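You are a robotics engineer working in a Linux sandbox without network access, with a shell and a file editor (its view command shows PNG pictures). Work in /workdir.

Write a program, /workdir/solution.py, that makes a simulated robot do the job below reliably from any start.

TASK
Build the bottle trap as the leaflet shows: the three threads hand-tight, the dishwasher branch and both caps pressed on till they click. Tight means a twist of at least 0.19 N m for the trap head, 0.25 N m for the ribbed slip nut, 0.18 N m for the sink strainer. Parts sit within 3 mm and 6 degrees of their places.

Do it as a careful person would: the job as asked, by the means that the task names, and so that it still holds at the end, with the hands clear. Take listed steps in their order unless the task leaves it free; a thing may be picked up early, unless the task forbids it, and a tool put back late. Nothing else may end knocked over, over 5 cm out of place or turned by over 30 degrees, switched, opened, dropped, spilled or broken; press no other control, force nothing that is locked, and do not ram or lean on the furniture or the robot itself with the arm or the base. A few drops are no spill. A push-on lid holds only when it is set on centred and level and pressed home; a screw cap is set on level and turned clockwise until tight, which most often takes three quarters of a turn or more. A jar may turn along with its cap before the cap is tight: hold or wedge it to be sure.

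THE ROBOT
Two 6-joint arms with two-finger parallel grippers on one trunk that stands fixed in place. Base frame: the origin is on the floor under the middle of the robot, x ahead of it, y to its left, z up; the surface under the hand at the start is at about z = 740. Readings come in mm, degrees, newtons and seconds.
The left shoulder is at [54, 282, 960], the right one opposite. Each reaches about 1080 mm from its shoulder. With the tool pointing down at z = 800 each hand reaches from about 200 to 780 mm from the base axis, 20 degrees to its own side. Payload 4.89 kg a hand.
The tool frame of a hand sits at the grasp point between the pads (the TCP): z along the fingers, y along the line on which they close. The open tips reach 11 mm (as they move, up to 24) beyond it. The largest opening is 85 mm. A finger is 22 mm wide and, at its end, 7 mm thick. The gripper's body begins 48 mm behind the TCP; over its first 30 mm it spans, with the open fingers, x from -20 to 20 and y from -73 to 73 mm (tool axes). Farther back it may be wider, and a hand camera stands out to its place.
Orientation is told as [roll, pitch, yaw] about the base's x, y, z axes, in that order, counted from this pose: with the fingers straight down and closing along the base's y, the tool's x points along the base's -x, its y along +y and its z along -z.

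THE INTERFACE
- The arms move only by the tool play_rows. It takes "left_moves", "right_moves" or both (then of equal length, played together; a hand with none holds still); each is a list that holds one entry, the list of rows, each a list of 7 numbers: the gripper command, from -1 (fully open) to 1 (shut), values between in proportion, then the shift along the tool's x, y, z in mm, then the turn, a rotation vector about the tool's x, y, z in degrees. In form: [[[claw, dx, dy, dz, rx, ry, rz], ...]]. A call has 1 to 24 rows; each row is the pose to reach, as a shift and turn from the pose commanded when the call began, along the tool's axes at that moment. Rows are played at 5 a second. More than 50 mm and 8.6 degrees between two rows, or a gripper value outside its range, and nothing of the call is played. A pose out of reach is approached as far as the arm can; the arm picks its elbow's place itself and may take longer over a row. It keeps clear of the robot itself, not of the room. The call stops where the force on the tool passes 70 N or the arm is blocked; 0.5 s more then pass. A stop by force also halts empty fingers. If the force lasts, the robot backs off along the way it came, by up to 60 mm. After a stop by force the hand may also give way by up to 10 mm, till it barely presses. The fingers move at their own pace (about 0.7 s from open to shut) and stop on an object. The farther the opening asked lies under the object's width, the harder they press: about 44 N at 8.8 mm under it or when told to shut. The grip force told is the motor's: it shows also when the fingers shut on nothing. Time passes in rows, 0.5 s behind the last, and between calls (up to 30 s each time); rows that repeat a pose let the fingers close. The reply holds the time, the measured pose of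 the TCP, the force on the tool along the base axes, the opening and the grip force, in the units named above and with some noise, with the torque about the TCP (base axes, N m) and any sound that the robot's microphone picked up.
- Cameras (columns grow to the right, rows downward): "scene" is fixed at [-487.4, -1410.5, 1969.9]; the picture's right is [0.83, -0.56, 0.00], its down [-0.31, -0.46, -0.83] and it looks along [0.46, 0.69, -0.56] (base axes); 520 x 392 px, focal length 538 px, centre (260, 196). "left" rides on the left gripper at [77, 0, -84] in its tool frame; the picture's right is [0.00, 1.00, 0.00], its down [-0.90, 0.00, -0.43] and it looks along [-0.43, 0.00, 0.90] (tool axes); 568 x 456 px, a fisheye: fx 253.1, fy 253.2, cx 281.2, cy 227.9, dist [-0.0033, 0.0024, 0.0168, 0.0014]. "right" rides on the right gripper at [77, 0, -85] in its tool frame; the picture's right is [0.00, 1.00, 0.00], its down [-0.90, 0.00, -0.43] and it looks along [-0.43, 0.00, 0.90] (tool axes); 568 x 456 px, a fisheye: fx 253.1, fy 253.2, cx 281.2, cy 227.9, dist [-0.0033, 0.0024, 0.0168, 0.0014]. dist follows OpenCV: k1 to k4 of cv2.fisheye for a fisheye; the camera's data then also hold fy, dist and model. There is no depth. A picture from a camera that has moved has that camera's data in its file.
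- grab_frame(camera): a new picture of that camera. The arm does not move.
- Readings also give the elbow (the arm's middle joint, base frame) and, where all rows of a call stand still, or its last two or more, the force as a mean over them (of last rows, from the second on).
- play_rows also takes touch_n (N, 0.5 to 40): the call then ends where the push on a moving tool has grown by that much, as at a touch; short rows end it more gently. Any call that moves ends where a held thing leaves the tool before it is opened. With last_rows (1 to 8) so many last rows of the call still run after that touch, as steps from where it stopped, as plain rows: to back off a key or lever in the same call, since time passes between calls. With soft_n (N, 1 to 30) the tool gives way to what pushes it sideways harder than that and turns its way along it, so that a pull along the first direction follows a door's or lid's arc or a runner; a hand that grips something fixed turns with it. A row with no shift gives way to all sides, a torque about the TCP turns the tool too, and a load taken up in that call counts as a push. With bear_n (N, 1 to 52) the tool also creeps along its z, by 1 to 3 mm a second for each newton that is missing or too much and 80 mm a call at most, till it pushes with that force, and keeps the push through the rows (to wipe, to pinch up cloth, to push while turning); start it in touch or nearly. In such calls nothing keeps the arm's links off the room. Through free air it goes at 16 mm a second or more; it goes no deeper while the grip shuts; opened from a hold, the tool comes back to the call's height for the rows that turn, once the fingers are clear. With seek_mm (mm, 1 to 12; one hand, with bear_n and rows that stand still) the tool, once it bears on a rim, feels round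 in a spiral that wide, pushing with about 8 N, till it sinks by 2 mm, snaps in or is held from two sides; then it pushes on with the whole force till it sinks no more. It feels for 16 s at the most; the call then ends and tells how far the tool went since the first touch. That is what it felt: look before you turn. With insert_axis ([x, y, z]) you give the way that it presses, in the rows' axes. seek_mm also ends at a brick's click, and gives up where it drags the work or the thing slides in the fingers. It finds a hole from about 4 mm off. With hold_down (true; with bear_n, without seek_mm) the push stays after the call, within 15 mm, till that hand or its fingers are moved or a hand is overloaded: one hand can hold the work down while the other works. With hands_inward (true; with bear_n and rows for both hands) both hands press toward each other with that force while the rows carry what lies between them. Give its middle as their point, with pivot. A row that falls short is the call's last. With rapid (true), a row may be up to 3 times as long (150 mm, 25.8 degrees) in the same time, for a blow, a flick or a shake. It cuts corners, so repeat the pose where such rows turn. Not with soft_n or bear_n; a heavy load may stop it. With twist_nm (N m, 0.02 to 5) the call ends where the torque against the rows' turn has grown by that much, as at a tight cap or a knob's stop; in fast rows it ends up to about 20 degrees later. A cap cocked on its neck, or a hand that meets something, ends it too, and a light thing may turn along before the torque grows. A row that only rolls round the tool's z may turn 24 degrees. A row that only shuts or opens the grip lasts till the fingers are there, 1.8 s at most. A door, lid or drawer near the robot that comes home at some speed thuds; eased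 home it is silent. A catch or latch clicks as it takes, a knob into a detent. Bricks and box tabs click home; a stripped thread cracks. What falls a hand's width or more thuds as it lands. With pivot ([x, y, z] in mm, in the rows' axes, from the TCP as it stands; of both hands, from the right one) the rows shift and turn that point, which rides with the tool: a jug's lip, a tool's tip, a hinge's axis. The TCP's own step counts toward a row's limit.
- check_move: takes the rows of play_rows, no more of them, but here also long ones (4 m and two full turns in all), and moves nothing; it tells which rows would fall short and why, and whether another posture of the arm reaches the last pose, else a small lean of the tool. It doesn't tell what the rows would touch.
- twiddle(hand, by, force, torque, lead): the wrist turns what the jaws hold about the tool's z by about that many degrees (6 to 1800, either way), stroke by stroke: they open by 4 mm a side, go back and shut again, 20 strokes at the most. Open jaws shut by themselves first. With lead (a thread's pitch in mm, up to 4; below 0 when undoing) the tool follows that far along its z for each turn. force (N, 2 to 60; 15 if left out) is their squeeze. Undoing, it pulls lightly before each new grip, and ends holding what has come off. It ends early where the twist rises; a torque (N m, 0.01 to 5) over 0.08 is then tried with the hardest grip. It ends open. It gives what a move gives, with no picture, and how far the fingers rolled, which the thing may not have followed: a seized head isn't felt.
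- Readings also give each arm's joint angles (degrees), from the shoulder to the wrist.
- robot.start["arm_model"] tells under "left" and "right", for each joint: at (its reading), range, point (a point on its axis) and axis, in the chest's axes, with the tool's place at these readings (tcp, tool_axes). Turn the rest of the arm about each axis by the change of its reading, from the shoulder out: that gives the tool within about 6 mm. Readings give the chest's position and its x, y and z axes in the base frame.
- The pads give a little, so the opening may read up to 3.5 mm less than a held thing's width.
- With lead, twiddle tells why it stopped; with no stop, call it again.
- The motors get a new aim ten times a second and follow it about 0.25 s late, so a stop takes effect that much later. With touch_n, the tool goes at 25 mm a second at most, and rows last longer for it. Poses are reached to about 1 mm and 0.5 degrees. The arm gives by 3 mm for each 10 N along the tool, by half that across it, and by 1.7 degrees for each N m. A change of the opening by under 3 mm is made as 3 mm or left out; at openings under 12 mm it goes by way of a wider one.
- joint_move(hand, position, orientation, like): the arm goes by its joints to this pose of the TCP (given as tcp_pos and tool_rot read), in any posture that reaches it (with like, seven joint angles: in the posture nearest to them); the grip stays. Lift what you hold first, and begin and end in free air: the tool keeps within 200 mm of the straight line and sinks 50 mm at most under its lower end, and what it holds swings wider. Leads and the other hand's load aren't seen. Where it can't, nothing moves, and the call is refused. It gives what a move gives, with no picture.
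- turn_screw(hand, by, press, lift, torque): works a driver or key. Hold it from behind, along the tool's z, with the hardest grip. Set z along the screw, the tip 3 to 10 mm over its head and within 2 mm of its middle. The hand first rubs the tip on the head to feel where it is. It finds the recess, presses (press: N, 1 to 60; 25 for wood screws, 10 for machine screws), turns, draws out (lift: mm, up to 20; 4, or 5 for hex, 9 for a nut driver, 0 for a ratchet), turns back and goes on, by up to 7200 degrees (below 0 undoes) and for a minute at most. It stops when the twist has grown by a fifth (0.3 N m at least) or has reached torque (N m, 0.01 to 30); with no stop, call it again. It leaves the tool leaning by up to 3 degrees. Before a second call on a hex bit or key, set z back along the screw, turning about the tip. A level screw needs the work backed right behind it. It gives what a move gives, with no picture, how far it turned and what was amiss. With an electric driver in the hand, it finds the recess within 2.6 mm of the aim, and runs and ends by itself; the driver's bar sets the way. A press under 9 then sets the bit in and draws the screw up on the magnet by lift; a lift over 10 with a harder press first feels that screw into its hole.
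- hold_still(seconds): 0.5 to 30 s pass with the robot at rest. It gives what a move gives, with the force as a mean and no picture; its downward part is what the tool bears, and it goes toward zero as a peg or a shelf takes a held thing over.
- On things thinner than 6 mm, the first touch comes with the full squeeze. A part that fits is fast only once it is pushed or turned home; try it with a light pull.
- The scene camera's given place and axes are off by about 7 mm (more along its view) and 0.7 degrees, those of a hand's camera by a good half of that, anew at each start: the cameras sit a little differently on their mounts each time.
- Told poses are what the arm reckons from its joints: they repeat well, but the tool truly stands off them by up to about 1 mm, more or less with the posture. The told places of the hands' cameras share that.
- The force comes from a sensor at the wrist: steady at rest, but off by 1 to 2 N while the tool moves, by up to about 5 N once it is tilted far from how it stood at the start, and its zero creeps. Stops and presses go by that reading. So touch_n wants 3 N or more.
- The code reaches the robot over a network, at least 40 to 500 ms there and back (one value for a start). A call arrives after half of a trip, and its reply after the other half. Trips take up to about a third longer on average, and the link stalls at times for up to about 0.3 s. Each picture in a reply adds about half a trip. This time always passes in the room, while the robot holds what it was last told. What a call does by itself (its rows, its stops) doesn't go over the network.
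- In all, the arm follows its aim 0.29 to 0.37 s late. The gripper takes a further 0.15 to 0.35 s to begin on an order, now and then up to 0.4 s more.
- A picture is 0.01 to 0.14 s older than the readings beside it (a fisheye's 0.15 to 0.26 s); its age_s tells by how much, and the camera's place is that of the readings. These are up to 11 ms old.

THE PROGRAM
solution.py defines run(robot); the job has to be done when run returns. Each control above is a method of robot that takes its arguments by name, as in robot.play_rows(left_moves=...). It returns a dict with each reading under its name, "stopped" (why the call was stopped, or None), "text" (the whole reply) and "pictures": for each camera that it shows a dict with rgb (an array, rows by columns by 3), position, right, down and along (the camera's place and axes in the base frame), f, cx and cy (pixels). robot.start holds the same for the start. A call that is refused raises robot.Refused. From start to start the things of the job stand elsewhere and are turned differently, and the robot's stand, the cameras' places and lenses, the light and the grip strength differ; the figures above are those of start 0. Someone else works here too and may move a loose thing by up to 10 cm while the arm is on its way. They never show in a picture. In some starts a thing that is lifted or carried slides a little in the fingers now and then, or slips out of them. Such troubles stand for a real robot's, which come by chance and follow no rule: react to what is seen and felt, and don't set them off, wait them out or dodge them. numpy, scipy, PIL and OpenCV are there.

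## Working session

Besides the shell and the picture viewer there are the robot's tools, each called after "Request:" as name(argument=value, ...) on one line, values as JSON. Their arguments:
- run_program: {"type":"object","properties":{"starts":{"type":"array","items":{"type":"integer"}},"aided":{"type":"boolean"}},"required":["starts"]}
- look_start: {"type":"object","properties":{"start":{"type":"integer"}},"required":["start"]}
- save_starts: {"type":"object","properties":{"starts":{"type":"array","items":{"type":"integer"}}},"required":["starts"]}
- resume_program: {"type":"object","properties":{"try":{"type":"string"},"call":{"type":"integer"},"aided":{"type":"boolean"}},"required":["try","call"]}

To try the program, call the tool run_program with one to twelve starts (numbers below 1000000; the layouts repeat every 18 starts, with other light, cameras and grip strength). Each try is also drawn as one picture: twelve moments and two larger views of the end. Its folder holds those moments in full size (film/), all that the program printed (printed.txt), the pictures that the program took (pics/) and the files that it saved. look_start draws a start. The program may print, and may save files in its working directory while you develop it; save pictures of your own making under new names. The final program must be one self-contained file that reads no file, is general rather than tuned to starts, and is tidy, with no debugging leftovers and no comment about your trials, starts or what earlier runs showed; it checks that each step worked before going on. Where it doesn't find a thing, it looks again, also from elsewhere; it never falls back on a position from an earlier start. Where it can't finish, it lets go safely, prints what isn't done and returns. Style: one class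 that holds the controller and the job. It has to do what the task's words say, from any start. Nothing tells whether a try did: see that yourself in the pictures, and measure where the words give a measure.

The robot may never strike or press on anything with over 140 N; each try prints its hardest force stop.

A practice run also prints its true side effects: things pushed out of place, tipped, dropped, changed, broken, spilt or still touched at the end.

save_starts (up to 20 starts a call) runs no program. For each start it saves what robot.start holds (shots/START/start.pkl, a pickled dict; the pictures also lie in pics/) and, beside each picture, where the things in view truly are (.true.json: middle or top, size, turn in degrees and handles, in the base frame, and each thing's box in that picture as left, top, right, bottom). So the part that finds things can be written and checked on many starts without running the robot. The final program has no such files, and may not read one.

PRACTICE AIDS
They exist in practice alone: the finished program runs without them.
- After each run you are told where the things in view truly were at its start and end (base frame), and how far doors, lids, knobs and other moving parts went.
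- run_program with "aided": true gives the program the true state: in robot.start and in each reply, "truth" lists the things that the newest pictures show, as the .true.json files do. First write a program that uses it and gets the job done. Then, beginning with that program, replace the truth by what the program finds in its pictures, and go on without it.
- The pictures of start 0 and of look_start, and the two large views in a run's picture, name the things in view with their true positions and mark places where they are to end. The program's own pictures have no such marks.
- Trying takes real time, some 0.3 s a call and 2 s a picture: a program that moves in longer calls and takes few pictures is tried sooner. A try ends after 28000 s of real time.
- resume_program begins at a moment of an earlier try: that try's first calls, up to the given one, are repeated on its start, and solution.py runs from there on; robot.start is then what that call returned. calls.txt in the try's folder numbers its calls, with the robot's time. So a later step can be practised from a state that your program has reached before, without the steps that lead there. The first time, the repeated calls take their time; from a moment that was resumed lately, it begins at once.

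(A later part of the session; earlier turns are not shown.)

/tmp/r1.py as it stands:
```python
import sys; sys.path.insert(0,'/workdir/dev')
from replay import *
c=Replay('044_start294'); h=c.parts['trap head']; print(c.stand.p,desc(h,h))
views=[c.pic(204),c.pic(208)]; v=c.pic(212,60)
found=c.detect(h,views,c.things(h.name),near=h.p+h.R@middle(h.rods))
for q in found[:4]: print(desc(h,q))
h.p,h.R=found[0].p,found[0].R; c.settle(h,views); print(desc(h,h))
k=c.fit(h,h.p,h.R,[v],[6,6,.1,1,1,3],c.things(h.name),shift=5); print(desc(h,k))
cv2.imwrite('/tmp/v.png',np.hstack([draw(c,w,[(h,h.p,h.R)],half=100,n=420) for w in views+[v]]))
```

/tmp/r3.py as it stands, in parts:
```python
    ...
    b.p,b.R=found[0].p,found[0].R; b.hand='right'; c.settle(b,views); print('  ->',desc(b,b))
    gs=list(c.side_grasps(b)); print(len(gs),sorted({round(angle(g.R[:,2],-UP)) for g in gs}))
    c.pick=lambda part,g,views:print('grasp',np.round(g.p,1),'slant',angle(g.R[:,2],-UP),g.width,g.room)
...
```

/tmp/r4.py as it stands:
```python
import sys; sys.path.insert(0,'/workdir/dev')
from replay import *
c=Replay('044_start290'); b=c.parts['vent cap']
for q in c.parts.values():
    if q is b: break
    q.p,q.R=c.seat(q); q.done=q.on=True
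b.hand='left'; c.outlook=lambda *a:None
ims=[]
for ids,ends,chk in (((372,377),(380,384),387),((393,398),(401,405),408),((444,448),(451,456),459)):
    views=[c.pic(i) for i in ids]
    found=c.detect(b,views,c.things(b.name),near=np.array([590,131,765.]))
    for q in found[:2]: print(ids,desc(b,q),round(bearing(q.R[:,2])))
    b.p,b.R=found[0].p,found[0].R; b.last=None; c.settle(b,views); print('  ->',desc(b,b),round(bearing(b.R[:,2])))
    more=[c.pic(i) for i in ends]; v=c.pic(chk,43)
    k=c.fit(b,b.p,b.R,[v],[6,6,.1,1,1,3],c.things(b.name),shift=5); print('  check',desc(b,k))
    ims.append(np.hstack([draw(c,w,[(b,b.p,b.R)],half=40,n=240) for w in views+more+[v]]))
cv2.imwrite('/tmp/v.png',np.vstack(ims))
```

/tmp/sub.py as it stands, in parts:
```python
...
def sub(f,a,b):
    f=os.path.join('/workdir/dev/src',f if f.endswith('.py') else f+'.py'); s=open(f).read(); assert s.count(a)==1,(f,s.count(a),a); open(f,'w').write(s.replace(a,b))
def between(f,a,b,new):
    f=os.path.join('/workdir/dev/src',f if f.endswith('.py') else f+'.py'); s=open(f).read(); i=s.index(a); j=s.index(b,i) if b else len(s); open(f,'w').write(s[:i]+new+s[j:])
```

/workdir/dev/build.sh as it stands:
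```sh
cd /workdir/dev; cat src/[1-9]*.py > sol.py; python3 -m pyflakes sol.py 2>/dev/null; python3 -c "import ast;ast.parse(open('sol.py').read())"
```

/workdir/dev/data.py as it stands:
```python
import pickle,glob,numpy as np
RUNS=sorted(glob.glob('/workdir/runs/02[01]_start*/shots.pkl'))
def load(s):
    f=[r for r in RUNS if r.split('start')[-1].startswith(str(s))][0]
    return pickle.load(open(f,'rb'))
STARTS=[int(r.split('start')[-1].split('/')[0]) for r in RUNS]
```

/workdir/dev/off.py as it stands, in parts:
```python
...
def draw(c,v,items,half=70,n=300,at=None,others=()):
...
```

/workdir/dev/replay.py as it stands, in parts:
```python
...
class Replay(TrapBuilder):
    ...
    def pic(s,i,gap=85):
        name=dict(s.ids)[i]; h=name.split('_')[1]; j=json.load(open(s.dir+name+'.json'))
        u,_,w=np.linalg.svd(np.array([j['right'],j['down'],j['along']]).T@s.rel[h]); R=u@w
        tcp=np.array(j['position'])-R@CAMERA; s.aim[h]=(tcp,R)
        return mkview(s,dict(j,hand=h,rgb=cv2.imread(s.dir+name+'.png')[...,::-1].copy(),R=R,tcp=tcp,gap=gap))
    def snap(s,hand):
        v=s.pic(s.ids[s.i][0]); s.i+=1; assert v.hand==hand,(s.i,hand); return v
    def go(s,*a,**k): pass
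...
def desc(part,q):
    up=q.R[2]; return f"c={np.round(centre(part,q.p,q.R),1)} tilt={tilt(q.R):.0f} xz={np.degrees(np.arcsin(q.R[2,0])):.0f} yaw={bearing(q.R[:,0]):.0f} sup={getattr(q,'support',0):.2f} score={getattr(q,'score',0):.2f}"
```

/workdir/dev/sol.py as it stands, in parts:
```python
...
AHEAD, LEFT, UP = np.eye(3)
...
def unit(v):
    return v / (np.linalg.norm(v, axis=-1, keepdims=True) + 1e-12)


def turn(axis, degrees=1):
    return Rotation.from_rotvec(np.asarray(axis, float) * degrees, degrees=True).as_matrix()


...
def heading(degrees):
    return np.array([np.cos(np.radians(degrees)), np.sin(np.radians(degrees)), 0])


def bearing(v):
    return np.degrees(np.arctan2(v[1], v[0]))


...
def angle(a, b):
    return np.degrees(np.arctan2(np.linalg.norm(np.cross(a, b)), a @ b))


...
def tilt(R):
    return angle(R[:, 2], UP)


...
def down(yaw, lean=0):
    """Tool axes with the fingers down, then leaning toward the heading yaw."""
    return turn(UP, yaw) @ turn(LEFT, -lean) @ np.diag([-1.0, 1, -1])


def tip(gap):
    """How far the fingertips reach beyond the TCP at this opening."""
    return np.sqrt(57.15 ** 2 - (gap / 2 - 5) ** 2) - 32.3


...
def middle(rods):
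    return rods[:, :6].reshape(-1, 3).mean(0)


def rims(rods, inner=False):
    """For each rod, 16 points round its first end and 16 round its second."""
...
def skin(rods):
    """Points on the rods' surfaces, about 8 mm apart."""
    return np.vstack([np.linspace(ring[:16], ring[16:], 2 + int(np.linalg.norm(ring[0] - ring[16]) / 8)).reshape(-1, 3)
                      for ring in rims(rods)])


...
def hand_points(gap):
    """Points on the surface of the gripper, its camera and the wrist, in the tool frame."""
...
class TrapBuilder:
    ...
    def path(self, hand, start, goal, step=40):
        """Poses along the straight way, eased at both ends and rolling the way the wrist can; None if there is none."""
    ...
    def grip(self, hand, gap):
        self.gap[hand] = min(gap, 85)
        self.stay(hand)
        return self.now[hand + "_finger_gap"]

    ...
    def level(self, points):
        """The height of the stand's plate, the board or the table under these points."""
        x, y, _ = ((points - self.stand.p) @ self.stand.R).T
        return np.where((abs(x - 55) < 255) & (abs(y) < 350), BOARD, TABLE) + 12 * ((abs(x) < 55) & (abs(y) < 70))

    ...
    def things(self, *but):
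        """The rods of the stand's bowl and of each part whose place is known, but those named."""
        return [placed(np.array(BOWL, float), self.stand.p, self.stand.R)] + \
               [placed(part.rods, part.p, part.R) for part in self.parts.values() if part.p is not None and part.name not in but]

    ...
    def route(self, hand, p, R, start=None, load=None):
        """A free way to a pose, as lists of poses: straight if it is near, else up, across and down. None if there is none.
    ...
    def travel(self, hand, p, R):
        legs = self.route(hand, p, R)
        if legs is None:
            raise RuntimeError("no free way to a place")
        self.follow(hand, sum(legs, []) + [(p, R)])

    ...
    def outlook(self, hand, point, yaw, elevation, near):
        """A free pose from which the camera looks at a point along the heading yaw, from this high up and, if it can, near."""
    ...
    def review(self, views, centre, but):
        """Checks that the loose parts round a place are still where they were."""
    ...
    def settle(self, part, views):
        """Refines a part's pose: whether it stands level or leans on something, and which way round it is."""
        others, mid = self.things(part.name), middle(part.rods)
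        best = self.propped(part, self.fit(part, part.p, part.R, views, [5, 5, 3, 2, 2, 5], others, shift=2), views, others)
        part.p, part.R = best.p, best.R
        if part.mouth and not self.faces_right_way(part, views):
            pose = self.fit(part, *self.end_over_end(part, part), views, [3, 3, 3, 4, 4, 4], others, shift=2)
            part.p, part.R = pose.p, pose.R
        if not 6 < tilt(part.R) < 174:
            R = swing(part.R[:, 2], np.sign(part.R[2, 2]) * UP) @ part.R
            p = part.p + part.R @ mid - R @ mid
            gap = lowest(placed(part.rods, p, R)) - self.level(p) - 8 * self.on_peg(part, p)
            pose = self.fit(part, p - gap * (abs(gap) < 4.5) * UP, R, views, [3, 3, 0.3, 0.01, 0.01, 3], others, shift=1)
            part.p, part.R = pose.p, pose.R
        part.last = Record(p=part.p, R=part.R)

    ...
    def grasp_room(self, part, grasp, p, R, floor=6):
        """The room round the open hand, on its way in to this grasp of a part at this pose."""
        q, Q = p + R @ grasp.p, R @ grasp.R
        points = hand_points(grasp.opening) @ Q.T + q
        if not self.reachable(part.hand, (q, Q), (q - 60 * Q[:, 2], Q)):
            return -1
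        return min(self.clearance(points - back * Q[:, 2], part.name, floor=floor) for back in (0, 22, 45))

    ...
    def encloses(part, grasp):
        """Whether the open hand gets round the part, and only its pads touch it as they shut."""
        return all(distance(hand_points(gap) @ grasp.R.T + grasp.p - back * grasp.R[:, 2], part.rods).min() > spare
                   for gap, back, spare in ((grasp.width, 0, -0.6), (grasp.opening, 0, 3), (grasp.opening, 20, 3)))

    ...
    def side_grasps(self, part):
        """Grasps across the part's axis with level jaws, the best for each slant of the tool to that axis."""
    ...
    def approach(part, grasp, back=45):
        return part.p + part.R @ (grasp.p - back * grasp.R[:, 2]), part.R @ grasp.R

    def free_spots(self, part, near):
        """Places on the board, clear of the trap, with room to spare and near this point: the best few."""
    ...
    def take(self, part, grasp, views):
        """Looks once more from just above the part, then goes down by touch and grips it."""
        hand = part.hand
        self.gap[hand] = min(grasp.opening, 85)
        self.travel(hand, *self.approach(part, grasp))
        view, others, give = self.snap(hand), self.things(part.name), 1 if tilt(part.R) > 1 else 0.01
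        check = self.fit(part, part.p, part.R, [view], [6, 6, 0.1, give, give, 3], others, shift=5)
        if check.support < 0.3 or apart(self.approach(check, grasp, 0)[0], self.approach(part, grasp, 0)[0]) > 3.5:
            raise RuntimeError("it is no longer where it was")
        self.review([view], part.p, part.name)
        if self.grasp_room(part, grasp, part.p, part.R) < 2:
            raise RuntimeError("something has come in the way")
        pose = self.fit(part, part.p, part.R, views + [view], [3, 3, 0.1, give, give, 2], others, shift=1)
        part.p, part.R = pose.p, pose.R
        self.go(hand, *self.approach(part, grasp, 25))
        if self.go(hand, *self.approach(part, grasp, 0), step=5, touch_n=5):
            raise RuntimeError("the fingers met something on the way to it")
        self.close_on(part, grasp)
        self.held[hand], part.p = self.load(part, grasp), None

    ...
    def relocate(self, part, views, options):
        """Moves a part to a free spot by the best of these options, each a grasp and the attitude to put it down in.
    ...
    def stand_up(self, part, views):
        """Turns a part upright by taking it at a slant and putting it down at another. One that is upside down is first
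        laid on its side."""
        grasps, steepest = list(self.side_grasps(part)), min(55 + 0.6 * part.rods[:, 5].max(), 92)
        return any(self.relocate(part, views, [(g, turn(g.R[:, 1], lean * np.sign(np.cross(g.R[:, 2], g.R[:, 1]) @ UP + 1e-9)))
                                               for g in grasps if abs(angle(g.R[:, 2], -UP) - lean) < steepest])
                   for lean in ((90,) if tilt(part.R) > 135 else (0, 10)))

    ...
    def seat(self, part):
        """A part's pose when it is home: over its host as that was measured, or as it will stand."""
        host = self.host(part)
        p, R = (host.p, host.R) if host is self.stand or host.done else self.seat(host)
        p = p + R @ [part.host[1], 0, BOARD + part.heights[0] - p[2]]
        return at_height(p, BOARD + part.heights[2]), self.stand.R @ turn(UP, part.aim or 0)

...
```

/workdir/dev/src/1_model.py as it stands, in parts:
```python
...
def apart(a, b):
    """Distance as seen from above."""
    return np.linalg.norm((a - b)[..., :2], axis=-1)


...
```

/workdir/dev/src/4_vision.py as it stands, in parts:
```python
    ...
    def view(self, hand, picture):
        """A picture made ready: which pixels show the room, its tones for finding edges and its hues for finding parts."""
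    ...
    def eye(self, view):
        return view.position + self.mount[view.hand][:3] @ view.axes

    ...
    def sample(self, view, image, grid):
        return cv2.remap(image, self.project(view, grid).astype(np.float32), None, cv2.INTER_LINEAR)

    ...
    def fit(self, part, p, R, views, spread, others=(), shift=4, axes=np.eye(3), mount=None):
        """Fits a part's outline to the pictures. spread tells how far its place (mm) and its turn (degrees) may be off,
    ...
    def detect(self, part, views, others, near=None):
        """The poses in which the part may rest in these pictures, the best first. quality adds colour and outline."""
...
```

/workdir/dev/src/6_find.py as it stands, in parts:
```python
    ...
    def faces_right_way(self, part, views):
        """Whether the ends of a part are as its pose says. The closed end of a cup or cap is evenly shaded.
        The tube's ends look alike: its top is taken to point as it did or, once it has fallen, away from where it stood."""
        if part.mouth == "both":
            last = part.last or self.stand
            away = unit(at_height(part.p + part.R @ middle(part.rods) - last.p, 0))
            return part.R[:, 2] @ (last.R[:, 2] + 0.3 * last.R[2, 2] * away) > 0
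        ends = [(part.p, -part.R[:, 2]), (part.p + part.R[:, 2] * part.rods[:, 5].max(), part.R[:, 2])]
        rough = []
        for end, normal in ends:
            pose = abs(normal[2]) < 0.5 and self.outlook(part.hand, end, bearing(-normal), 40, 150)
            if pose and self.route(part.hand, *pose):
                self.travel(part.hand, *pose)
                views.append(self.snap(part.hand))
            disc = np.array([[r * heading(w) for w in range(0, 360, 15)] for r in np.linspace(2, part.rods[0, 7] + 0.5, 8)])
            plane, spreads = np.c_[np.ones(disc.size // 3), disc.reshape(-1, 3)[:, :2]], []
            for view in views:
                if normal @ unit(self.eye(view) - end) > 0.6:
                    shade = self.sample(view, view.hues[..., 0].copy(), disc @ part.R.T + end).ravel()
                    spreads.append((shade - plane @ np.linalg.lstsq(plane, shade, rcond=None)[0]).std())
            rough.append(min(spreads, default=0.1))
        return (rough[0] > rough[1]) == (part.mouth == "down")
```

```bash
cd /workdir; cat /tmp/sub.py; python3 - <<'E'
import sys; sys.path.insert(0,'/tmp')
from sub import *
sub('6_find','''"""Whether the ends of a part are as its pose says. The closed end of a cup or cap is evenly shaded.''','''"""Whether the ends of a part are as its pose says. The open end of a cup or cap is shaded unlike its rim.''')
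between('6_find','''        rough = []
        for end, normal in ends:''','''        return (rough[0] > rough[1])''','''        rings = np.array([[(part.rods[0, 7] + r) * heading(way) for way in range(0, 360, 10)] for r in (0.5, -3, -3.5, -4)])
        hollow = []
        for end, normal in ends:
            pose = abs(normal[2]) < 0.5 and self.outlook(part.hand, end, bearing(-normal), 40, 150)
            if pose and self.route(part.hand, *pose):
                self.travel(part.hand, *pose)
                views.append(self.snap(part.hand))
            shades = [self.sample(view, view.hues[..., 0].copy(), rings @ part.R.T + end) for view in views
                      if normal @ unit(self.eye(view) - end) > 0.6]
            hollow.append(min((np.percentile(abs(shade[0] - shade[1:].mean(0)), 70) for shade in shades), default=0.4))
''')
E
tail -22 dev/src/6_find.py; cat dev/replay.py dev/off.py | head -120
```

```text
import os
def sub(f,a,b):
    f=os.path.join('/workdir/dev/src',f if f.endswith('.py') else f+'.py'); s=open(f).read(); assert s.count(a)==1,(f,s.count(a),a); open(f,'w').write(s.replace(a,b))
def between(f,a,b,new):
    f=os.path.join('/workdir/dev/src',f if f.endswith('.py') else f+'.py'); s=open(f).read(); i=s.index(a); j=s.index(b,i) if b else len(s); open(f,'w').write(s[:i]+new+s[j:])
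        return pose.p + pose.R[:, 2] * part.rods[:, 5].max(), pose.R @ turn(AHEAD, 180)

    def faces_right_way(self, part, views):
        """Whether the ends of a part are as its pose says. The open end of a cup or cap is shaded unlike its rim.
        The tube's ends look alike: its top is taken to point as it did or, once it has fallen, away from where it stood."""
        if part.mouth == "both":
            last = part.last or self.stand
            away = unit(at_height(part.p + part.R @ middle(part.rods) - last.p, 0))
            return part.R[:, 2] @ (last.R[:, 2] + 0.3 * last.R[2, 2] * away) > 0
        ends = [(part.p, -part.R[:, 2]), (part.p + part.R[:, 2] * part.rods[:, 5].max(), part.R[:, 2])]
        rings = np.array([[(part.rods[0, 7] + r) * heading(way) for way in range(0, 360, 10)] for r in (0.5, -3, -3.5, -4)])
        hollow = []
        for end, normal in ends:
            pose = abs(normal[2]) < 0.5 and self.outlook(part.hand, end, bearing(-normal), 40, 150)
            if pose and self.route(part.hand, *pose):
                self.travel(part.hand, *pose)
                views.append(self.snap(part.hand))
            shades = [self.sample(view, view.hues[..., 0].copy(), rings @ part.R.T + end) for view in views
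                      if normal @ unit(self.eye(view) - end) > 0.6]
            hollow.append(min((np.percentile(abs(shade[0] - shade[1:].mean(0)), 70) for shade in shades), default=0.4))
        return (rough[0] > rough[1]) == (part.mouth == "down")

"""offline replay of an unaided run's pictures"""
from off import *
import json,os
class Replay(TrapBuilder):
    def __init__(s,run):
        super().__init__(Record(start=pickle.load(open('/workdir/shots/0/start.pkl','rb'))))
        s.dir=glob.glob(f'/workdir/runs/{run}*')[0]+'/pics/'
        s.ids=sorted((int(f.split('_')[0]),f[:-4]) for f in os.listdir(s.dir) if f.endswith('.png') and not f.startswith('000'))
        s.rel={h:np.array([json.load(open(s.dir+f'000_{h}.json'))[k] for k in('right','down','along')])@down(0) for h in SIDES}
        s.i=0; s.live=True
        st=f'/tmp/st_{run}.pkl'
        if os.path.exists(st):
            d=pickle.load(open(st,'rb')); s.mount,s.wood,s.stand=d[:3]
            for n,(p,R) in d[3].items(): s.parts[n].p,s.parts[n].R=p,R
        else:
            s.survey(); pickle.dump((s.mount,s.wood,s.stand,{n:(q.p,q.R) for n,q in s.parts.items()}),open(st,'wb'))
    def pic(s,i,gap=85):
        name=dict(s.ids)[i]; h=name.split('_')[1]; j=json.load(open(s.dir+name+'.json'))
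        u,_,w=np.linalg.svd(np.array([j['right'],j['down'],j['along']]).T@s.rel[h]); R=u@w
        tcp=np.array(j['position'])-R@CAMERA; s.aim[h]=(tcp,R)
        return mkview(s,dict(j,hand=h,rgb=cv2.imread(s.dir+name+'.png')[...,::-1].copy(),R=R,tcp=tcp,gap=gap))
    def snap(s,hand):
        v=s.pic(s.ids[s.i][0]); s.i+=1; assert v.hand==hand,(s.i,hand); return v
    def go(s,*a,**k): pass
    shift=travel=park=stay=roll=play=go
def desc(part,q):
    up=q.R[2]; return f"c={np.round(centre(part,q.p,q.R),1)} tilt={tilt(q.R):.0f} xz={np.degrees(np.arcsin(q.R[2,0])):.0f} yaw={bearing(q.R[:,0]):.0f} sup={getattr(q,'support',0):.2f} score={getattr(q,'score',0):.2f}"
"""offline harness"""
import sys; sys.path.insert(0,'/workdir/dev')
import pickle,time,cv2,numpy as np
from sol import *
from data import load,STARTS
from viz import sheet,label
from scipy.spatial.transform import Rotation
def fresh(layout=0):
    return TrapBuilder(Record(start=pickle.load(open(f'/workdir/shots/{layout}/start.pkl','rb'))))
def mkview(c,p):
    h=p['hand']; c.now=dict(c.now); c.now[h+'_tcp_pos']=p['tcp']; c.now[h+'_tool_rot']=Rotation.from_matrix(p['R']@down(0)).as_euler('xyz',degrees=True); c.now[h+'_finger_gap']=p['gap']
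    v=c.view(h,p); v.rgb=p['rgb']; v.tag=p.get('tag'); v.T=p.get('T'); return v
def centre(part,p,R):
    q=rims(part.rods).reshape(-1,3); return p+R@(q.max(0)+q.min(0))/2
def draw(c,v,items,half=70,n=300,at=None,others=()):
    rods=[placed(a.rods,p,R) for a,p,R in items]
    q=c.project(v,np.array(at if at is not None else middle(rods[0])))
    k=n/(2*half); M=np.array([[k,0,n/2-k*q[0]],[0,k,n/2-k*q[1]]])
    im=cv2.warpAffine(v.rgb[...,::-1],M,(n,n),flags=cv2.INTER_CUBIC).copy()
    for i,r in enumerate(rods):
        m=c.edges(v,r,list(others)+rods[:i]+rods[i+1:],1,0)
        if m:
            for q,w in zip(c.project(v,m.points),m.support):
                q=(q*k+M[:,2]); cv2.circle(im,(int(round(q[0])),int(round(q[1]))),1,(0,255,0) if w>.4 else (0,0,255),-1)
    return im
import glob
def pics(run):
    f=open(glob.glob(f'/workdir/runs/{run}*/pics.pkl')[0],'rb'); out=[]
    while True:
        try: out.append(pickle.load(f))
        except Exception: return out
def restore(p):
    c=fresh(); st=pickle.loads(pickle.dumps(p['state']))
    for n,o in st['parts'].items():
        for k,v in vars(c.parts[n]).items():
            if k in PARTS[n] and k!='hand' or not hasattr(o,k): setattr(o,k,v)
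    vars(c).update(st); return c,mkview(c,p)
```

```bash
cd /workdir; python3 - <<'E'
import sys; sys.path.insert(0,'/tmp')
from sub import *
sub('6_find','return (rough[0] > rough[1])','return (hollow[0] > hollow[1])')
sub('6_find','''            part.p, part.R = pose.p, pose.R
        part.last = Record(p=part.p, R=part.R)
''','''        else:
            pose = self.bedded(part, views, others)
        part.p, part.R = pose.p, pose.R
        part.last = Record(p=part.p, R=part.R)

    def bedded(self, part, views, others):
        """The pose of a part that lies or leans, refined from several slight turns, each let down on the ground."""
        mid, outside = middle(part.rods), skin(part.rods)
        best = self.fit(part, part.p, part.R, views, [3, 3, 0.3, 3, 3, 3], others, shift=0)
        for degrees in (8, 3):
            start = best
            for R in [start.R] + [start.R @ turn(axis, sign * degrees) for axis in np.eye(3) for sign in (-1, 1)]:
                p = start.p + start.R @ mid - R @ mid
                points = outside @ R.T + p
                gap = (points[:, 2] - self.level(points)).min()
                pose = self.fit(part, p - gap * (abs(gap) < 6) * UP, R, views, [4, 4, 0.3, 3, 3, 3], others, shift=2)
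                best = max(best, pose, key=lambda pose: pose.support)
        return best
''')
E
sh dev/build.sh; export OMP_NUM_THREADS=1; time python3 /tmp/r1.py; cp /tmp/v.png /tmp/v1.png; python3 /tmp/r4.py
```

```text
[685.02492024  51.32181828 751.89416967] c=[623.1 413.1 773. ] tilt=94 xz=-16 yaw=95 sup=0.00 score=0.00
c=[624.9 413.  774.7] tilt=95 xz=-10 yaw=94 sup=0.60 score=0.64
c=[625.3 413.5 782.1] tilt=95 xz=4 yaw=94 sup=0.53 score=0.53
c=[623.8 412.7 773. ] tilt=111 xz=-5 yaw=93 sup=0.34 score=0.50
c=[627.3 409.9 768.7] tilt=97 xz=-8 yaw=100 sup=0.35 score=0.46
c=[624.2 412.4 771.9] tilt=96 xz=-15 yaw=95 sup=0.00 score=0.00
c=[627.7 412.9 771.9] tilt=96 xz=-15 yaw=95 sup=0.69 score=0.00
(372, 377) c=[590.6 132.9 769.1] tilt=90 xz=-90 yaw=19 sup=0.48 score=0.71 17
(372, 377) c=[590.4 132.4 767.4] tilt=180 xz=-0 yaw=180 sup=0.21 score=0.61 85
  -> c=[589.5 132.3 769.6] tilt=93 xz=-87 yaw=15 sup=0.00 score=0.00 -166
  check c=[593.1 133.2 769.5] tilt=92 xz=-88 yaw=16 sup=0.62 score=0.00
(393, 398) c=[590.7 132.8 769.3] tilt=90 xz=-89 yaw=85 sup=0.78 score=0.72 15
(393, 398) c=[590.2 132.7 767.9] tilt=180 xz=-0 yaw=178 sup=0.28 score=0.65 27
  -> c=[588.8 132.3 769. ] tilt=90 xz=-89 yaw=87 sup=0.00 score=0.00 -165
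  check c=[591.2 132.7 769.1] tilt=91 xz=-89 yaw=73 sup=0.65 score=0.00
(444, 448) c=[590.4 130.4 768.9] tilt=89 xz=-89 yaw=5 sup=0.64 score=0.70 16
(444, 448) c=[591.  130.6 768.2] tilt=180 xz=-0 yaw=177 sup=0.25 score=0.62 0
  -> c=[589.5 130.1 769.5] tilt=94 xz=-86 yaw=11 sup=0.00 score=0.00 -166
  check c=[594.2 131.6 769.4] tilt=93 xz=-87 yaw=11 sup=0.55 score=0.00
real	0m5.965s
user	0m5.250s
sys	0m0.155s
```

```bash
cd /workdir; cat > /tmp/r5.py <<'E'
import sys; sys.path.insert(0,'/workdir/dev')
from replay import *
c=Replay('044_start290'); b=c.parts['vent cap']; print(c.stand.p,c.mount)
for q in c.parts.values():
    if q is b: break
    q.p,q.R=c.seat(q); q.done=q.on=True
b.hand='left'; c.outlook=lambda *a:None
ims=[]
for ids,ends,chk in (((372,377),(380,384),387),((444,448),(451,456),459)):
    views=[c.pic(i) for i in ids]; more=[c.pic(i) for i in ends]; v=c.pic(chk,43)
    q=c.detect(b,views,c.things(b.name),near=np.array([590,131,765.]))[0]
    for vs in (views,views+more,views+more+[v]):
      for z in (766,767.3,768.5,770):
        mid=middle(b.rods); p=q.p+(z-(q.p+q.R@mid)[2])*UP
        k=c.fit(b,p,q.R,vs,[4,4,.02,3,3,3],c.things(b.name),shift=2); print(len(vs),desc(b,k))
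    p=q.p+(767.3-(q.p+q.R@mid)[2])*UP; k=c.fit(b,p,q.R,views+more,[4,4,.02,3,3,3],c.things(b.name),shift=2)
    ims.append(np.hstack([draw(c,w,[(b,k.p,k.R)],half=40,n=260) for w in views+more+[v]]))
cv2.imwrite('/tmp/v.png',np.vstack(ims))
E
export OMP_NUM_THREADS=1; python3 /tmp/r5.py; grep -i "vent cap" runs/044_start290/*.txt | head -5; ls runs/044_start290
```

```text
[635.36797698 -49.43919145 752.03722888] {'left': array([ 0.05939309,  1.97432492,  4.73231231, -0.50135458, -0.48629754,
       -0.24708644]), 'right': array([-1.21361922e+00,  1.47983312e+00, -5.33986428e+00, -7.34468025e-05,
        5.93042219e-03, -8.11967487e-03])}
2 c=[590.8 133.5 766.1] tilt=91 xz=-89 yaw=-169 sup=0.39 score=0.00
2 c=[590.6 132.8 767.3] tilt=90 xz=-90 yaw=-177 sup=0.44 score=0.00
2 c=[590.5 132.6 768.4] tilt=89 xz=-89 yaw=19 sup=0.61 score=0.00
2 c=[590.6 132.6 769.9] tilt=89 xz=-89 yaw=20 sup=0.60 score=0.00
4 c=[590.5 132.6 766.4] tilt=94 xz=-86 yaw=-169 sup=0.35 score=0.00
4 c=[590.6 132.7 767.5] tilt=92 xz=-88 yaw=-170 sup=0.53 score=0.00
4 c=[590.6 132.7 768.5] tilt=90 xz=-90 yaw=25 sup=0.65 score=0.00
4 c=[590.7 132.7 769.7] tilt=87 xz=-87 yaw=22 sup=0.52 score=0.00
5 c=[590.  132.4 766.5] tilt=96 xz=-84 yaw=-172 sup=0.40 score=0.00
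5 c=[590.6 132.6 767.5] tilt=92 xz=-88 yaw=160 sup=0.52 score=0.00
5 c=[590.7 132.6 768.5] tilt=90 xz=-90 yaw=37 sup=0.63 score=0.00
5 c=[590.9 132.7 769.6] tilt=86 xz=-86 yaw=19 sup=0.49 score=0.00
2 c=[590.4 130.3 765.8] tilt=87 xz=-87 yaw=9 sup=0.35 score=0.00
2 c=[590.2 130.4 767.1] tilt=88 xz=-88 yaw=8 sup=0.44 score=0.00
2 c=[590.4 130.4 768.3] tilt=88 xz=-88 yaw=6 sup=0.60 score=0.00
2 c=[590.5 130.4 769.9] tilt=89 xz=-89 yaw=4 sup=0.55 score=0.00
4 c=[590.5 130.4 765.9] tilt=89 xz=-89 yaw=5 sup=0.36 score=0.00
4 c=[590.6 130.5 767.5] tilt=92 xz=-88 yaw=-161 sup=0.49 score=0.00
4 c=[590.5 130.5 768.5] tilt=90 xz=-90 yaw=-43 sup=0.62 score=0.00
4 c=[590.5 130.4 769.7] tilt=87 xz=-87 yaw=9 sup=0.52 score=0.00
5 c=[590.3 130.4 765.8] tilt=88 xz=-88 yaw=10 sup=0.32 score=0.00
5 c=[590.5 130.5 767.4] tilt=91 xz=-89 yaw=-173 sup=0.50 score=0.00
5 c=[590.6 130.5 768.5] tilt=90 xz=-90 yaw=-46 sup=0.59 score=0.00
5 c=[590.7 130.5 769.7] tilt=87 xz=-86 yaw=8 sup=0.47 score=0.00
runs/044_start290/printed.txt:The vent cap: it slipped out of the fingers.
runs/044_start290/printed.txt:The vent cap: it is no longer where it was.
runs/044_start290/printed.txt:The vent cap: it is no longer where it was.
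runs/044_start290/printed.txt:The vent cap: it is no longer where it was.
runs/044_start290/printed.txt:The vent cap: it is no longer where it was.
calls.txt
film
film.png
pics
printed.txt
solution.py
```

View /tmp/v.png

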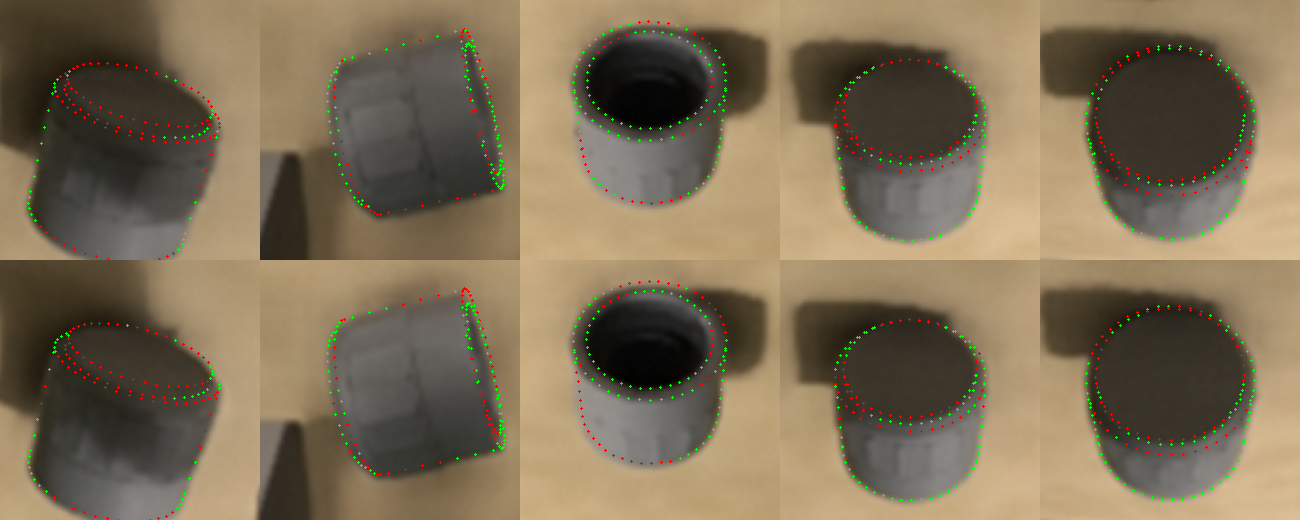

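```bash
cd /workdir; python3 - <<'E'
import sys; sys.path.insert(0,'/tmp')
from sub import *
sub('6_find','''        mid, outside = middle(part.rods), skin(part.rods)
        best = self.fit(part, part.p, part.R, views, [3, 3, 0.3, 3, 3, 3], others, shift=0)
''','''        mid, outside, best = middle(part.rods), skin(part.rods), Record(p=part.p, R=part.R, support=0)
''')
between('7_grasp','''        if check.support < 0.3 or apart(self.approach(check''','''        self.go(hand, *self.approach(part, grasp, 25))''','''        moved = apart(self.approach(check, grasp, 0)[0], self.approach(part, grasp, 0)[0])
        if check.support < 0.3 or moved > 8:
            raise RuntimeError("it is no longer where it was")
        pose = check if moved > 3.5 else self.fit(part, part.p, part.R, views + [view], [3, 3, 0.1, give, give, 2], others, shift=1)
        part.p, part.R = pose.p, pose.R
        self.review([view], part.p, part.name)
        if self.grasp_room(part, grasp, part.p, part.R) < 1.5:
            raise RuntimeError("something has come in the way")
''')
E
sh dev/build.sh; export OMP_NUM_THREADS=1; python3 /tmp/r1.py | tail -2; python3 /tmp/r4.py | grep -v score=0.[1-9]; python3 /tmp/r3.py; sed -n 1,189p dev/src/1_model.py
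```

```text
c=[624.2 412.4 772. ] tilt=96 xz=-15 yaw=95 sup=0.00 score=0.00
c=[627.8 412.9 772. ] tilt=96 xz=-15 yaw=95 sup=0.68 score=0.00
  -> c=[589.2 132.2 769. ] tilt=91 xz=-89 yaw=16 sup=0.00 score=0.00 -166
  check c=[591.5 132.7 769. ] tilt=91 xz=-89 yaw=17 sup=0.65 score=0.00
  -> c=[588.8 132.3 768.4] tilt=90 xz=-89 yaw=93 sup=0.00 score=0.00 -165
  check c=[589.1 132.2 768.4] tilt=91 xz=-89 yaw=81 sup=0.65 score=0.00
  -> c=[589.2 130.  768.9] tilt=91 xz=-89 yaw=3 sup=0.00 score=0.00 -166
  check c=[591.9 131.  768.8] tilt=91 xz=-89 yaw=3 sup=0.62 score=0.00
[ 5.84016480e+02 -3.89468314e-01  7.51968910e+02] c=[ 460.5 -398.8  749.7] tilt=180 xz=0 yaw=-176 sup=0.00 score=0.00
fitter right
(610, 613) c=[ 460.8 -399.5  751.3] tilt=180 xz=0 yaw=-174 sup=0.73 score=0.61
(610, 613) c=[ 460.6 -399.2  752.6] tilt=0 xz=0 yaw=-4 sup=0.57 score=0.58
  -> c=[ 460.7 -399.6  750.5] tilt=180 xz=-0 yaw=-174 sup=0.00 score=0.00
65 [120, 130, 140, 150]
False [array([-166., -314.,   -0.]), array([-165.,  -29.,   -0.]), array([-150.,   30.,    0.]), array([-135.,   90.,    0.]), array([-105.,  135.,    0.])]
120 [  1.5 -13.3  -6.2] merit 12.8 room 11.5 route True tool after 30 best room 5.4
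120 [-13.3  -1.5  -6.2] merit 12.8 room 11.5 route True tool after 30 best room 5.4
120 [ 7.1 -5.6 -3.7] merit 11.8 room 9.0 route True tool after 30 best room 1.1
130 [-1.3 11.7 -8.4] merit 11.8 room 11.5 route True tool after 40 best room 4.6
130 [-11.7  -1.3  -8.4] merit 11.8 room 11.5 route True tool after 40 best room 4.6
130 [-5.  -6.2 -5.2] merit 10.9 room 8.3 route True tool after 40 best room 0.8
140 [ 0.7 -6.7 -6.5] merit 10.5 room 8.1 route True tool after 50 best room 1.0
140 [-0.7  6.7 -6.5] merit 10.5 room 8.1 route True tool after 50 best room 1.0
140 [ 5.2 -4.2 -6.5] merit 10.5 room 8.1 route True tool after 50 best room 1.0
140 [  1.1  -9.9 -10.3] merit 10.4 room 11.9 route True tool after 50 best room 4.2
140 [ -1.1   9.9 -10.3] merit 10.4 room 11.9 route True tool after 50 best room 4.2
140 [  7.7  -6.2 -10.3] merit 10.4 room 11.9 route True tool after 50 best room 4.2
150 [ 0.6 -5.2 -7.5] merit 9.3 room 8.3 route True tool after 60 best room -1
150 [-0.6  5.2 -7.5] merit 9.3 room 8.3 route True tool after 60 best room -1
150 [ 3.3  4.1 -7.5] merit 9.3 room 8.3 route True tool after 60 best room 1.8
150 [ 4.1 -3.3 -7.5] merit 9.3 room 8.3 route True tool after 60 best room -1
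150 [-5.2 -0.6 -7.5] merit 9.3 room 8.3 route True tool after 60 best room -1
150 [  4.8   6.  -11.9] merit 9.1 room 12.7 route True tool after 60 best room 4.3
150 [  6.   -4.8 -11.9] merit 9.1 room 12.7 route True tool after 60 best room 4.3
150 [ -0.9   7.7 -11.9] merit 9.1 room 12.7 route True tool after 60 best room -1
150 [ -6.    4.8 -11.9] merit 9.1 room 12.7 route True tool after 60 best room 4.3
120 [-1.9 16.7 -8.2] merit 6.1 room 7.6 route True tool after 30 best room 8.9
"""Builds the bottle trap on its stand, with two arms and their hand cameras.

Lengths are in mm, angles in degrees, forces in N. A pose is a position p and a rotation matrix R in the base frame.
Every part is modelled as a few rods (cylinders, some with a bore), with the origin in the middle of its lower end.
Parts are found by colour and shape; their poses come from fitting the rods' outlines to the edges in the pictures.
"""
from itertools import product
from types import SimpleNamespace as Record

import cv2
import numpy as np
from scipy.ndimage import maximum_filter
from scipy.spatial.transform import Rotation

AHEAD, LEFT, UP = np.eye(3)
TABLE, BOARD = 740.0, 752.0             # heights of the table top and of the board on it
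CAMERA = np.array([77.0, 0.0, -84.0])   # a hand camera's place in its tool frame
ROLL_LIMIT = 165                        # of the last wrist joint
SIDES = {"left": 1, "right": -1}
OTHER = {"left": "right", "right": "left"}


def unit(v):
    return v / (np.linalg.norm(v, axis=-1, keepdims=True) + 1e-12)


def turn(axis, degrees=1):
    return Rotation.from_rotvec(np.asarray(axis, float) * degrees, degrees=True).as_matrix()


def rotvec(R):
    return Rotation.from_matrix(R).as_rotvec(degrees=True)


def heading(degrees):
    return np.array([np.cos(np.radians(degrees)), np.sin(np.radians(degrees)), 0])


def bearing(v):
    return np.degrees(np.arctan2(v[1], v[0]))


def wrap(degrees):
    return (degrees + 180) % 360 - 180


def angle(a, b):
    return np.degrees(np.arctan2(np.linalg.norm(np.cross(a, b)), a @ b))


def swing(a, b):
    """The shortest rotation from direction a to direction b."""
    return turn(unit(np.cross(a, b)), angle(a, b))


def tilt(R):
    return angle(R[:, 2], UP)


def apart(a, b):
    """Distance as seen from above."""
    return np.linalg.norm((a - b)[..., :2], axis=-1)


def at_height(p, z):
    return np.array([p[0], p[1], z])


def down(yaw, lean=0):
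    """Tool axes with the fingers down, then leaning toward the heading yaw."""
    return turn(UP, yaw) @ turn(LEFT, -lean) @ np.diag([-1.0, 1, -1])


def tip(gap):
    """How far the fingertips reach beyond the TCP at this opening."""
    return np.sqrt(57.15 ** 2 - (gap / 2 - 5) ** 2) - 32.3


def post(radius, z0, z1, bore=0, x=0, y=0):
    return [x, y, z0, x, y, z1, radius, bore]


def pipe(radius, x0, x1, z, bore=0):
    return [x0, 0, z, x1, 0, z, radius, bore]


def placed(rods, p, R):
    return np.c_[rods[:, :3] @ R.T + p, rods[:, 3:6] @ R.T + p, rods[:, 6:]]


def middle(rods):
    return rods[:, :6].reshape(-1, 3).mean(0)


def rims(rods, inner=False):
    """For each rod, 16 points round its first end and 16 round its second."""
    axis = unit(rods[:, 3:6] - rods[:, :3])
    u = unit(np.cross(axis, [0.31, 0.53, 0.79]))
    w = np.linspace(0, 2 * np.pi, 16, endpoint=False)[:, None, None]
    ring = (rods[:, 6 + inner, None] * (np.cos(w) * u + np.sin(w) * np.cross(axis, u))).swapaxes(0, 1)
    return np.concatenate([rods[:, None, :3] + ring, rods[:, None, 3:6] + ring], 1)


def lowest(rods):
    return rims(rods)[..., 2].min()


def skin(rods):
    """Points on the rods' surfaces, about 8 mm apart."""
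    return np.vstack([np.linspace(ring[:16], ring[16:], 2 + int(np.linalg.norm(ring[0] - ring[16]) / 8)).reshape(-1, 3)
                      for ring in rims(rods)])


def distance(points, rods):
    """From each point to the nearest rod, negative inside."""
    span = rods[:, 3:6] - rods[:, :3]
    offset = points[:, None] - rods[:, :3] - span / 2
    along = (offset * unit(span)).sum(2)
    a = abs(along) - np.linalg.norm(span, axis=1) / 2
    r = np.sqrt(np.maximum((offset ** 2).sum(2) - along ** 2, 0)) - rods[:, 6]
    return (np.hypot(np.maximum(a, 0), np.maximum(r, 0)) + np.minimum(np.maximum(a, r), 0)).min(1)


def hidden(points, eye, rods):
    """Which points the rods' walls hide from the eye."""
    length = np.linalg.norm(rods[:, 3:6] - rods[:, :3], axis=1)
    axis = unit(rods[:, 3:6] - rods[:, :3])
    origin, ray = points[:, None] - rods[:, :3], unit(eye - points)[:, None]
    oz, dz = (origin * axis).sum(2), (ray * axis).sum(2) + 1e-9
    a, b, c = 1 - dz ** 2 + 1e-9, (origin * ray).sum(2) - oz * dz, (origin ** 2).sum(2) - oz ** 2
    root = np.sqrt(np.maximum(b * b - a * (c - np.maximum(rods[:, 6] - 0.15, 0) ** 2), 0))
    t0, t1 = (0.05 - oz) / dz, (length - 0.05 - oz) / dz
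    enter = np.maximum(np.maximum((-b - root) / a, np.minimum(t0, t1)), 0.1)
    leave = np.minimum((-b + root) / a, np.maximum(t0, t1))
    widest = np.maximum(*(a * t * t + 2 * b * t + c for t in (enter, leave)))
    return ((enter < leave) & (widest > (rods[:, 7] + 0.15) ** 2)).any(1)


def outline(rods, eye):
    """Points and their tangents on the rods' rims and on their contours as the eye sees them."""
    points, tangents = [], []
    for rod in rods:
        a, b, radius, bore = rod[:3], rod[3:6], rod[6], rod[7]
        axis = unit(b - a)
        side = unit(np.cross(axis, eye - a) + 1e-9)
        front = np.cross(side, axis)
        for centre, r in ((a, radius), (b, radius), (b if (eye - (a + b) / 2) @ axis > 0 else a, bore)):
            if r:
                w = np.linspace(0, 2 * np.pi, int(16 + 2 * r), endpoint=False)[:, None]
                points.append(centre + r * (np.cos(w) * front + np.sin(w) * side))
                tangents.append(np.cos(w) * side - np.sin(w) * front)
        k, n = radius / max((eye - a) @ front, 1e-6), int(np.linalg.norm(b - a) / 3)
        if k < 1 and n:
            for sign in (-1, 1) if radius else (1,):
                across = radius * (k * front + sign * np.sqrt(1 - k * k) * side)
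                points.append(a + across + (b - a) * (np.arange(n)[:, None] + 0.5) / n)
                tangents.append(np.tile(axis, (n, 1)))
    return np.vstack(points), np.vstack(tangents)


def finger_corners(gap):
    """Corners of the pads, the links and the palm in the tool frame, as the hand's own camera sees them."""
    h, t = gap / 2, tip(gap)
    pads = [[[x, s * y, z] for x in (-11, 11) for y, z in ((h, t), (h + 7, t), (h, t - 38), (h + 14, t - 38))]
            for s in (-1, 1)]
    links = [[[x, s * y, z] for x in (-20, 20) for y, z in ((h, t - 36), (h + 16, t - 36), (4, -75), (h / 3 + 58, -62))]
             for s in (-1, 1)]
    return np.array(pads + links + [[[x, y, z] for x in (-38, 38) for y in (-45, 45) for z in (-70, -90)]], float)


def hand_points(gap):
    """Points on the surface of the gripper, its camera and the wrist, in the tool frame."""
    h, t = gap / 2, tip(gap)
    pads = [[x, s * y, t - z] for s in (-1, 1) for x in (-11, 0, 11) for z in (0, 12, 24, 36)
            for y in (h, h + 7 + z / 5)]
    links = [[x, s * y, z] for s in (-1, 1) for x in (-20, 0, 20)
             for y, z in ((h, t - 38), (h + 16, t - 38), (h * 2 / 3 + 37, -40), (h / 3 + 58, -62), (h / 2, -45), (0, -48))]
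    body = [[x, y, z] for z in (-72, -95, -120) for x, y in ((-57, -20), (-57, 20), (-38, -45), (-38, 45), (0, -45), (0, 45),
                                                             (38, -45), (38, 45), (-57, 0), (45, 0))]
    camera = [[x, y, z] for x in (62, 84, 105) for y in (-15, 15) for z in (-76, -97, -118)]
    wrist = [42 * heading(w) + z * UP for w in range(0, 360, 45) for z in range(-140, -291, -30)]
    return np.array(pads + links + body + camera + wrist, float)


def paint(image, shapes, value):
    for points in shapes:
        cv2.fillConvexPoly(image, cv2.convexHull((points * 8).round().astype(np.int32)), value, shift=3)
```

```bash
cd /workdir; python3 - <<'E'
import sys; sys.path.insert(0,'/tmp')
from sub import *
between('7_grasp','''    def side_grasps(self, part):''','''    def loose_grasps''','''    def side_grasps(self, part, lean):
        """Grasps across the part's axis with level jaws, by which it can be put down at this lean: the best for each slant
        of the tool to that axis, each with the part's attitude then."""
        heights = np.arange(0.5, part.rods[:, 5].max())
        main = part.rods[~part.rods[:, [0, 1, 3, 4]].any(1)]
        radius = np.where((heights[:, None] > main[:, 2]) & (heights[:, None] < main[:, 5]), main[:, 6], 0).max(1)
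        level, steepest = np.cross(part.R[:, 2], UP), min(55 + 0.6 * heights[-1], 92)
        sides = (level, -level) if np.linalg.norm(level) > 0.1 else map(heading, range(0, 360, 45))
        for across, slant in product(sides, range(-150, 151, 10)):
            R, found = turn(UP, bearing(across @ part.R) - 90) @ down(0, slant), []
            if (part.R @ R)[2, 2] > -0.4 or abs(abs(slant) - lean) > steepest:
                continue
            attitude = turn(R[:, 1], lean * np.sign(np.cross(R[:, 2], R[:, 1]) @ UP + 1e-9))
            ground = (rims(part.rods) @ attitude[2]).min()
            for station, depth in product(heights[-1] - np.array([0, 3, 5, 7, 9.5, 12, 18, 40]), (2, 5, 9, 14)):
                x, _, z = ((heights - station)[:, None] * R[2]).T
                under = radius * (abs(x) < 11) * (z < depth - 1) * (z > depth - 34)
                width, line = 2 * under.max(), (under > under.max() - 0.5).sum()
                if width == 0 or line < 8:
                    continue
                grasp = Record(p=station * UP + (depth - tip(width)) * R[:, 2], R=R, width=width, opening=width + 12,
                               squeeze=min(part.grip[2] + 1, 10))
                if ((hand_points(width) @ R.T + grasp.p) @ attitude[2]).min() > ground and self.encloses(part, grasp):
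                    grasp.room = self.grasp_room(part, grasp, part.p, part.R)
                    grasp.merit = min(grasp.room, 12) + 0.4 * min(line, 20) + 0.3 * depth - 0.1 * abs(abs(slant) - 50)
                    found += [(grasp, attitude)] * bool(grasp.room > 6)
            yield from sorted(found, key=lambda option: -option[0].merit)[:2]

''')
between('7_grasp','''        grasps, steepest = list(self.side_grasps''','''    def carry_off''','''        return any(self.relocate(part, views, self.side_grasps(part, lean)) for lean in ((90,) if tilt(part.R) > 135 else (0, 10)))

''')
E
sh dev/build.sh; export OMP_NUM_THREADS=1; python3 - <<'E'
s=open('/tmp/r3.py').read()
s=s[:s.index("    gs=list(")]+'''    for g,a in c.side_grasps(b,90): print(round(angle(g.R[:,2],-UP)),np.round(g.p,1),round(g.merit,1),round(g.room,1),end=' | ')
    c.pick=lambda part,g,views:print('grasp',np.round(g.p,1),'slant',angle(g.R[:,2],-UP),g.width,g.room)
    c.put_down=lambda hand,place:print('place',np.round(place.p),tilt(place.R),place.merit)
    t=time.time(); print(c.stand_up(b,[]), [np.round(s-c.stand.p) for s in c.free_spots(b,b.p)],time.time()-t)
'''
open('/tmp/r3.py','w').write(s)
E
python3 /tmp/r3.py; ls dev/*.py
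```

```text
[ 5.84016480e+02 -3.89468314e-01  7.51968910e+02] c=[ 460.5 -398.8  749.7] tilt=180 xz=0 yaw=-176 sup=0.00 score=0.00
fitter right
(610, 613) c=[ 460.8 -399.5  751.3] tilt=180 xz=0 yaw=-174 sup=0.73 score=0.61
(610, 613) c=[ 460.6 -399.2  752.6] tilt=0 xz=0 yaw=-4 sup=0.57 score=0.58
  -> c=[ 460.7 -399.6  750.5] tilt=180 xz=-0 yaw=-174 sup=0.00 score=0.00
150 [ -1.2  11.1 -11.9] 6.2 12.7 | 150 [-1.2 11.1 -9.4] 5.2 10.2 | 140 [-1.4 12.4 -7.4] 6.7 9.0 | 140 [-1.6 14.3 -9.7] 6.5 11.3 | 120 [  1.9 -16.7  -8.2] 10.5 13.5 | 120 [  1.9 -16.7  -2.2] 8.4 7.5 | 130 [  1.6 -14.8 -11. ] 8.7 14.1 | 130 [  1.6 -14.8  -5. ] 7.2 8.1 | 150 [  7.    8.8 -11.9] 6.2 12.7 | 150 [ 7.   8.8 -9.4] 5.2 10.2 | 120 [-10.5 -13.1  -8.2] 10.5 13.5 | 120 [-10.5 -13.1  -2.2] 8.4 7.5 | 130 [ -9.3 -11.6 -11. ] 8.7 14.1 | 130 [ -9.3 -11.6  -5. ] 7.2 8.1 | 120 [-16.7  -1.9  -8.2] 10.5 13.5 | 120 [-16.7  -1.9  -2.2] 8.4 7.5 | 130 [-14.8  -1.6 -11. ] 8.7 14.1 | 130 [-14.8  -1.6  -5. ] 7.2 8.1 | 150 [  8.8  -7.  -11.9] 6.2 12.7 | 150 [ 8.8 -7.  -9.4] 5.2 10.2 | 140 [ 9.8 -7.8 -7.4] 6.7 9.0 | 140 [11.3 -9.  -9.7] 6.5 11.3 | 130 [-11.6   9.3 -11. ] 4.1 7.4 | 150 [  1.2 -11.1 -11.9] 6.2 12.7 | 150 [  1.2 -11.1  -9.4] 5.2 10.2 | 140 [  1.4 -12.4  -7.4] 6.7 9.0 | 140 [  1.6 -14.3  -9.7] 6.5 11.3 | 120 [-1.9 16.7 -8.2] 6.1 7.6 | 130 [ -1.6  14.8 -11. ] 8.7 14.1 | 130 [-1.6 14.8 -5. ] 7.2 8.1 | 150 [ -7.   -8.8 -11.9] 6.2 12.7 | 150 [-7.  -8.8 -9.4] 5.2 10.2 | 150 [ -8.8   7.  -11.9] 6.2 12.7 | 150 [-8.8  7.  -9.4] 5.2 10.2 | 120 [ 13.1 -10.5  -8.2] 10.5 13.5 | 120 [ 13.1 -10.5  -2.2] 8.4 7.5 | 130 [ 11.6  -9.3 -11. ] 8.7 14.1 | 130 [11.6 -9.3 -5. ] 7.2 8.1 | grasp [-10.5 -13.1  -8.2] slant 119.99999999999999 23.8 13.545788709185672
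place [ 427. -312.  764.] 90.00000000000001 17.17156436876244
True [array([-166., -314.,   -0.]), array([-165.,  -29.,   -0.]), array([-150.,   30.,    0.]), array([-135.,   90.,    0.]), array([-105.,  135.,    0.])] 4.127661466598511
dev/base.py
dev/core.py
dev/ctl.py
dev/data.py
dev/exp.py
dev/eye.py
dev/measure.py
dev/models.py
dev/off.py
dev/replay.py
dev/res.py
dev/seq.py
dev/show.py
dev/sides.py
dev/sol.py
dev/sol_v1.py
dev/sol_v2.py
dev/sol_v3.py
dev/sol_v4.py
dev/stub.py
dev/viz.py
dev/wrap.py
```

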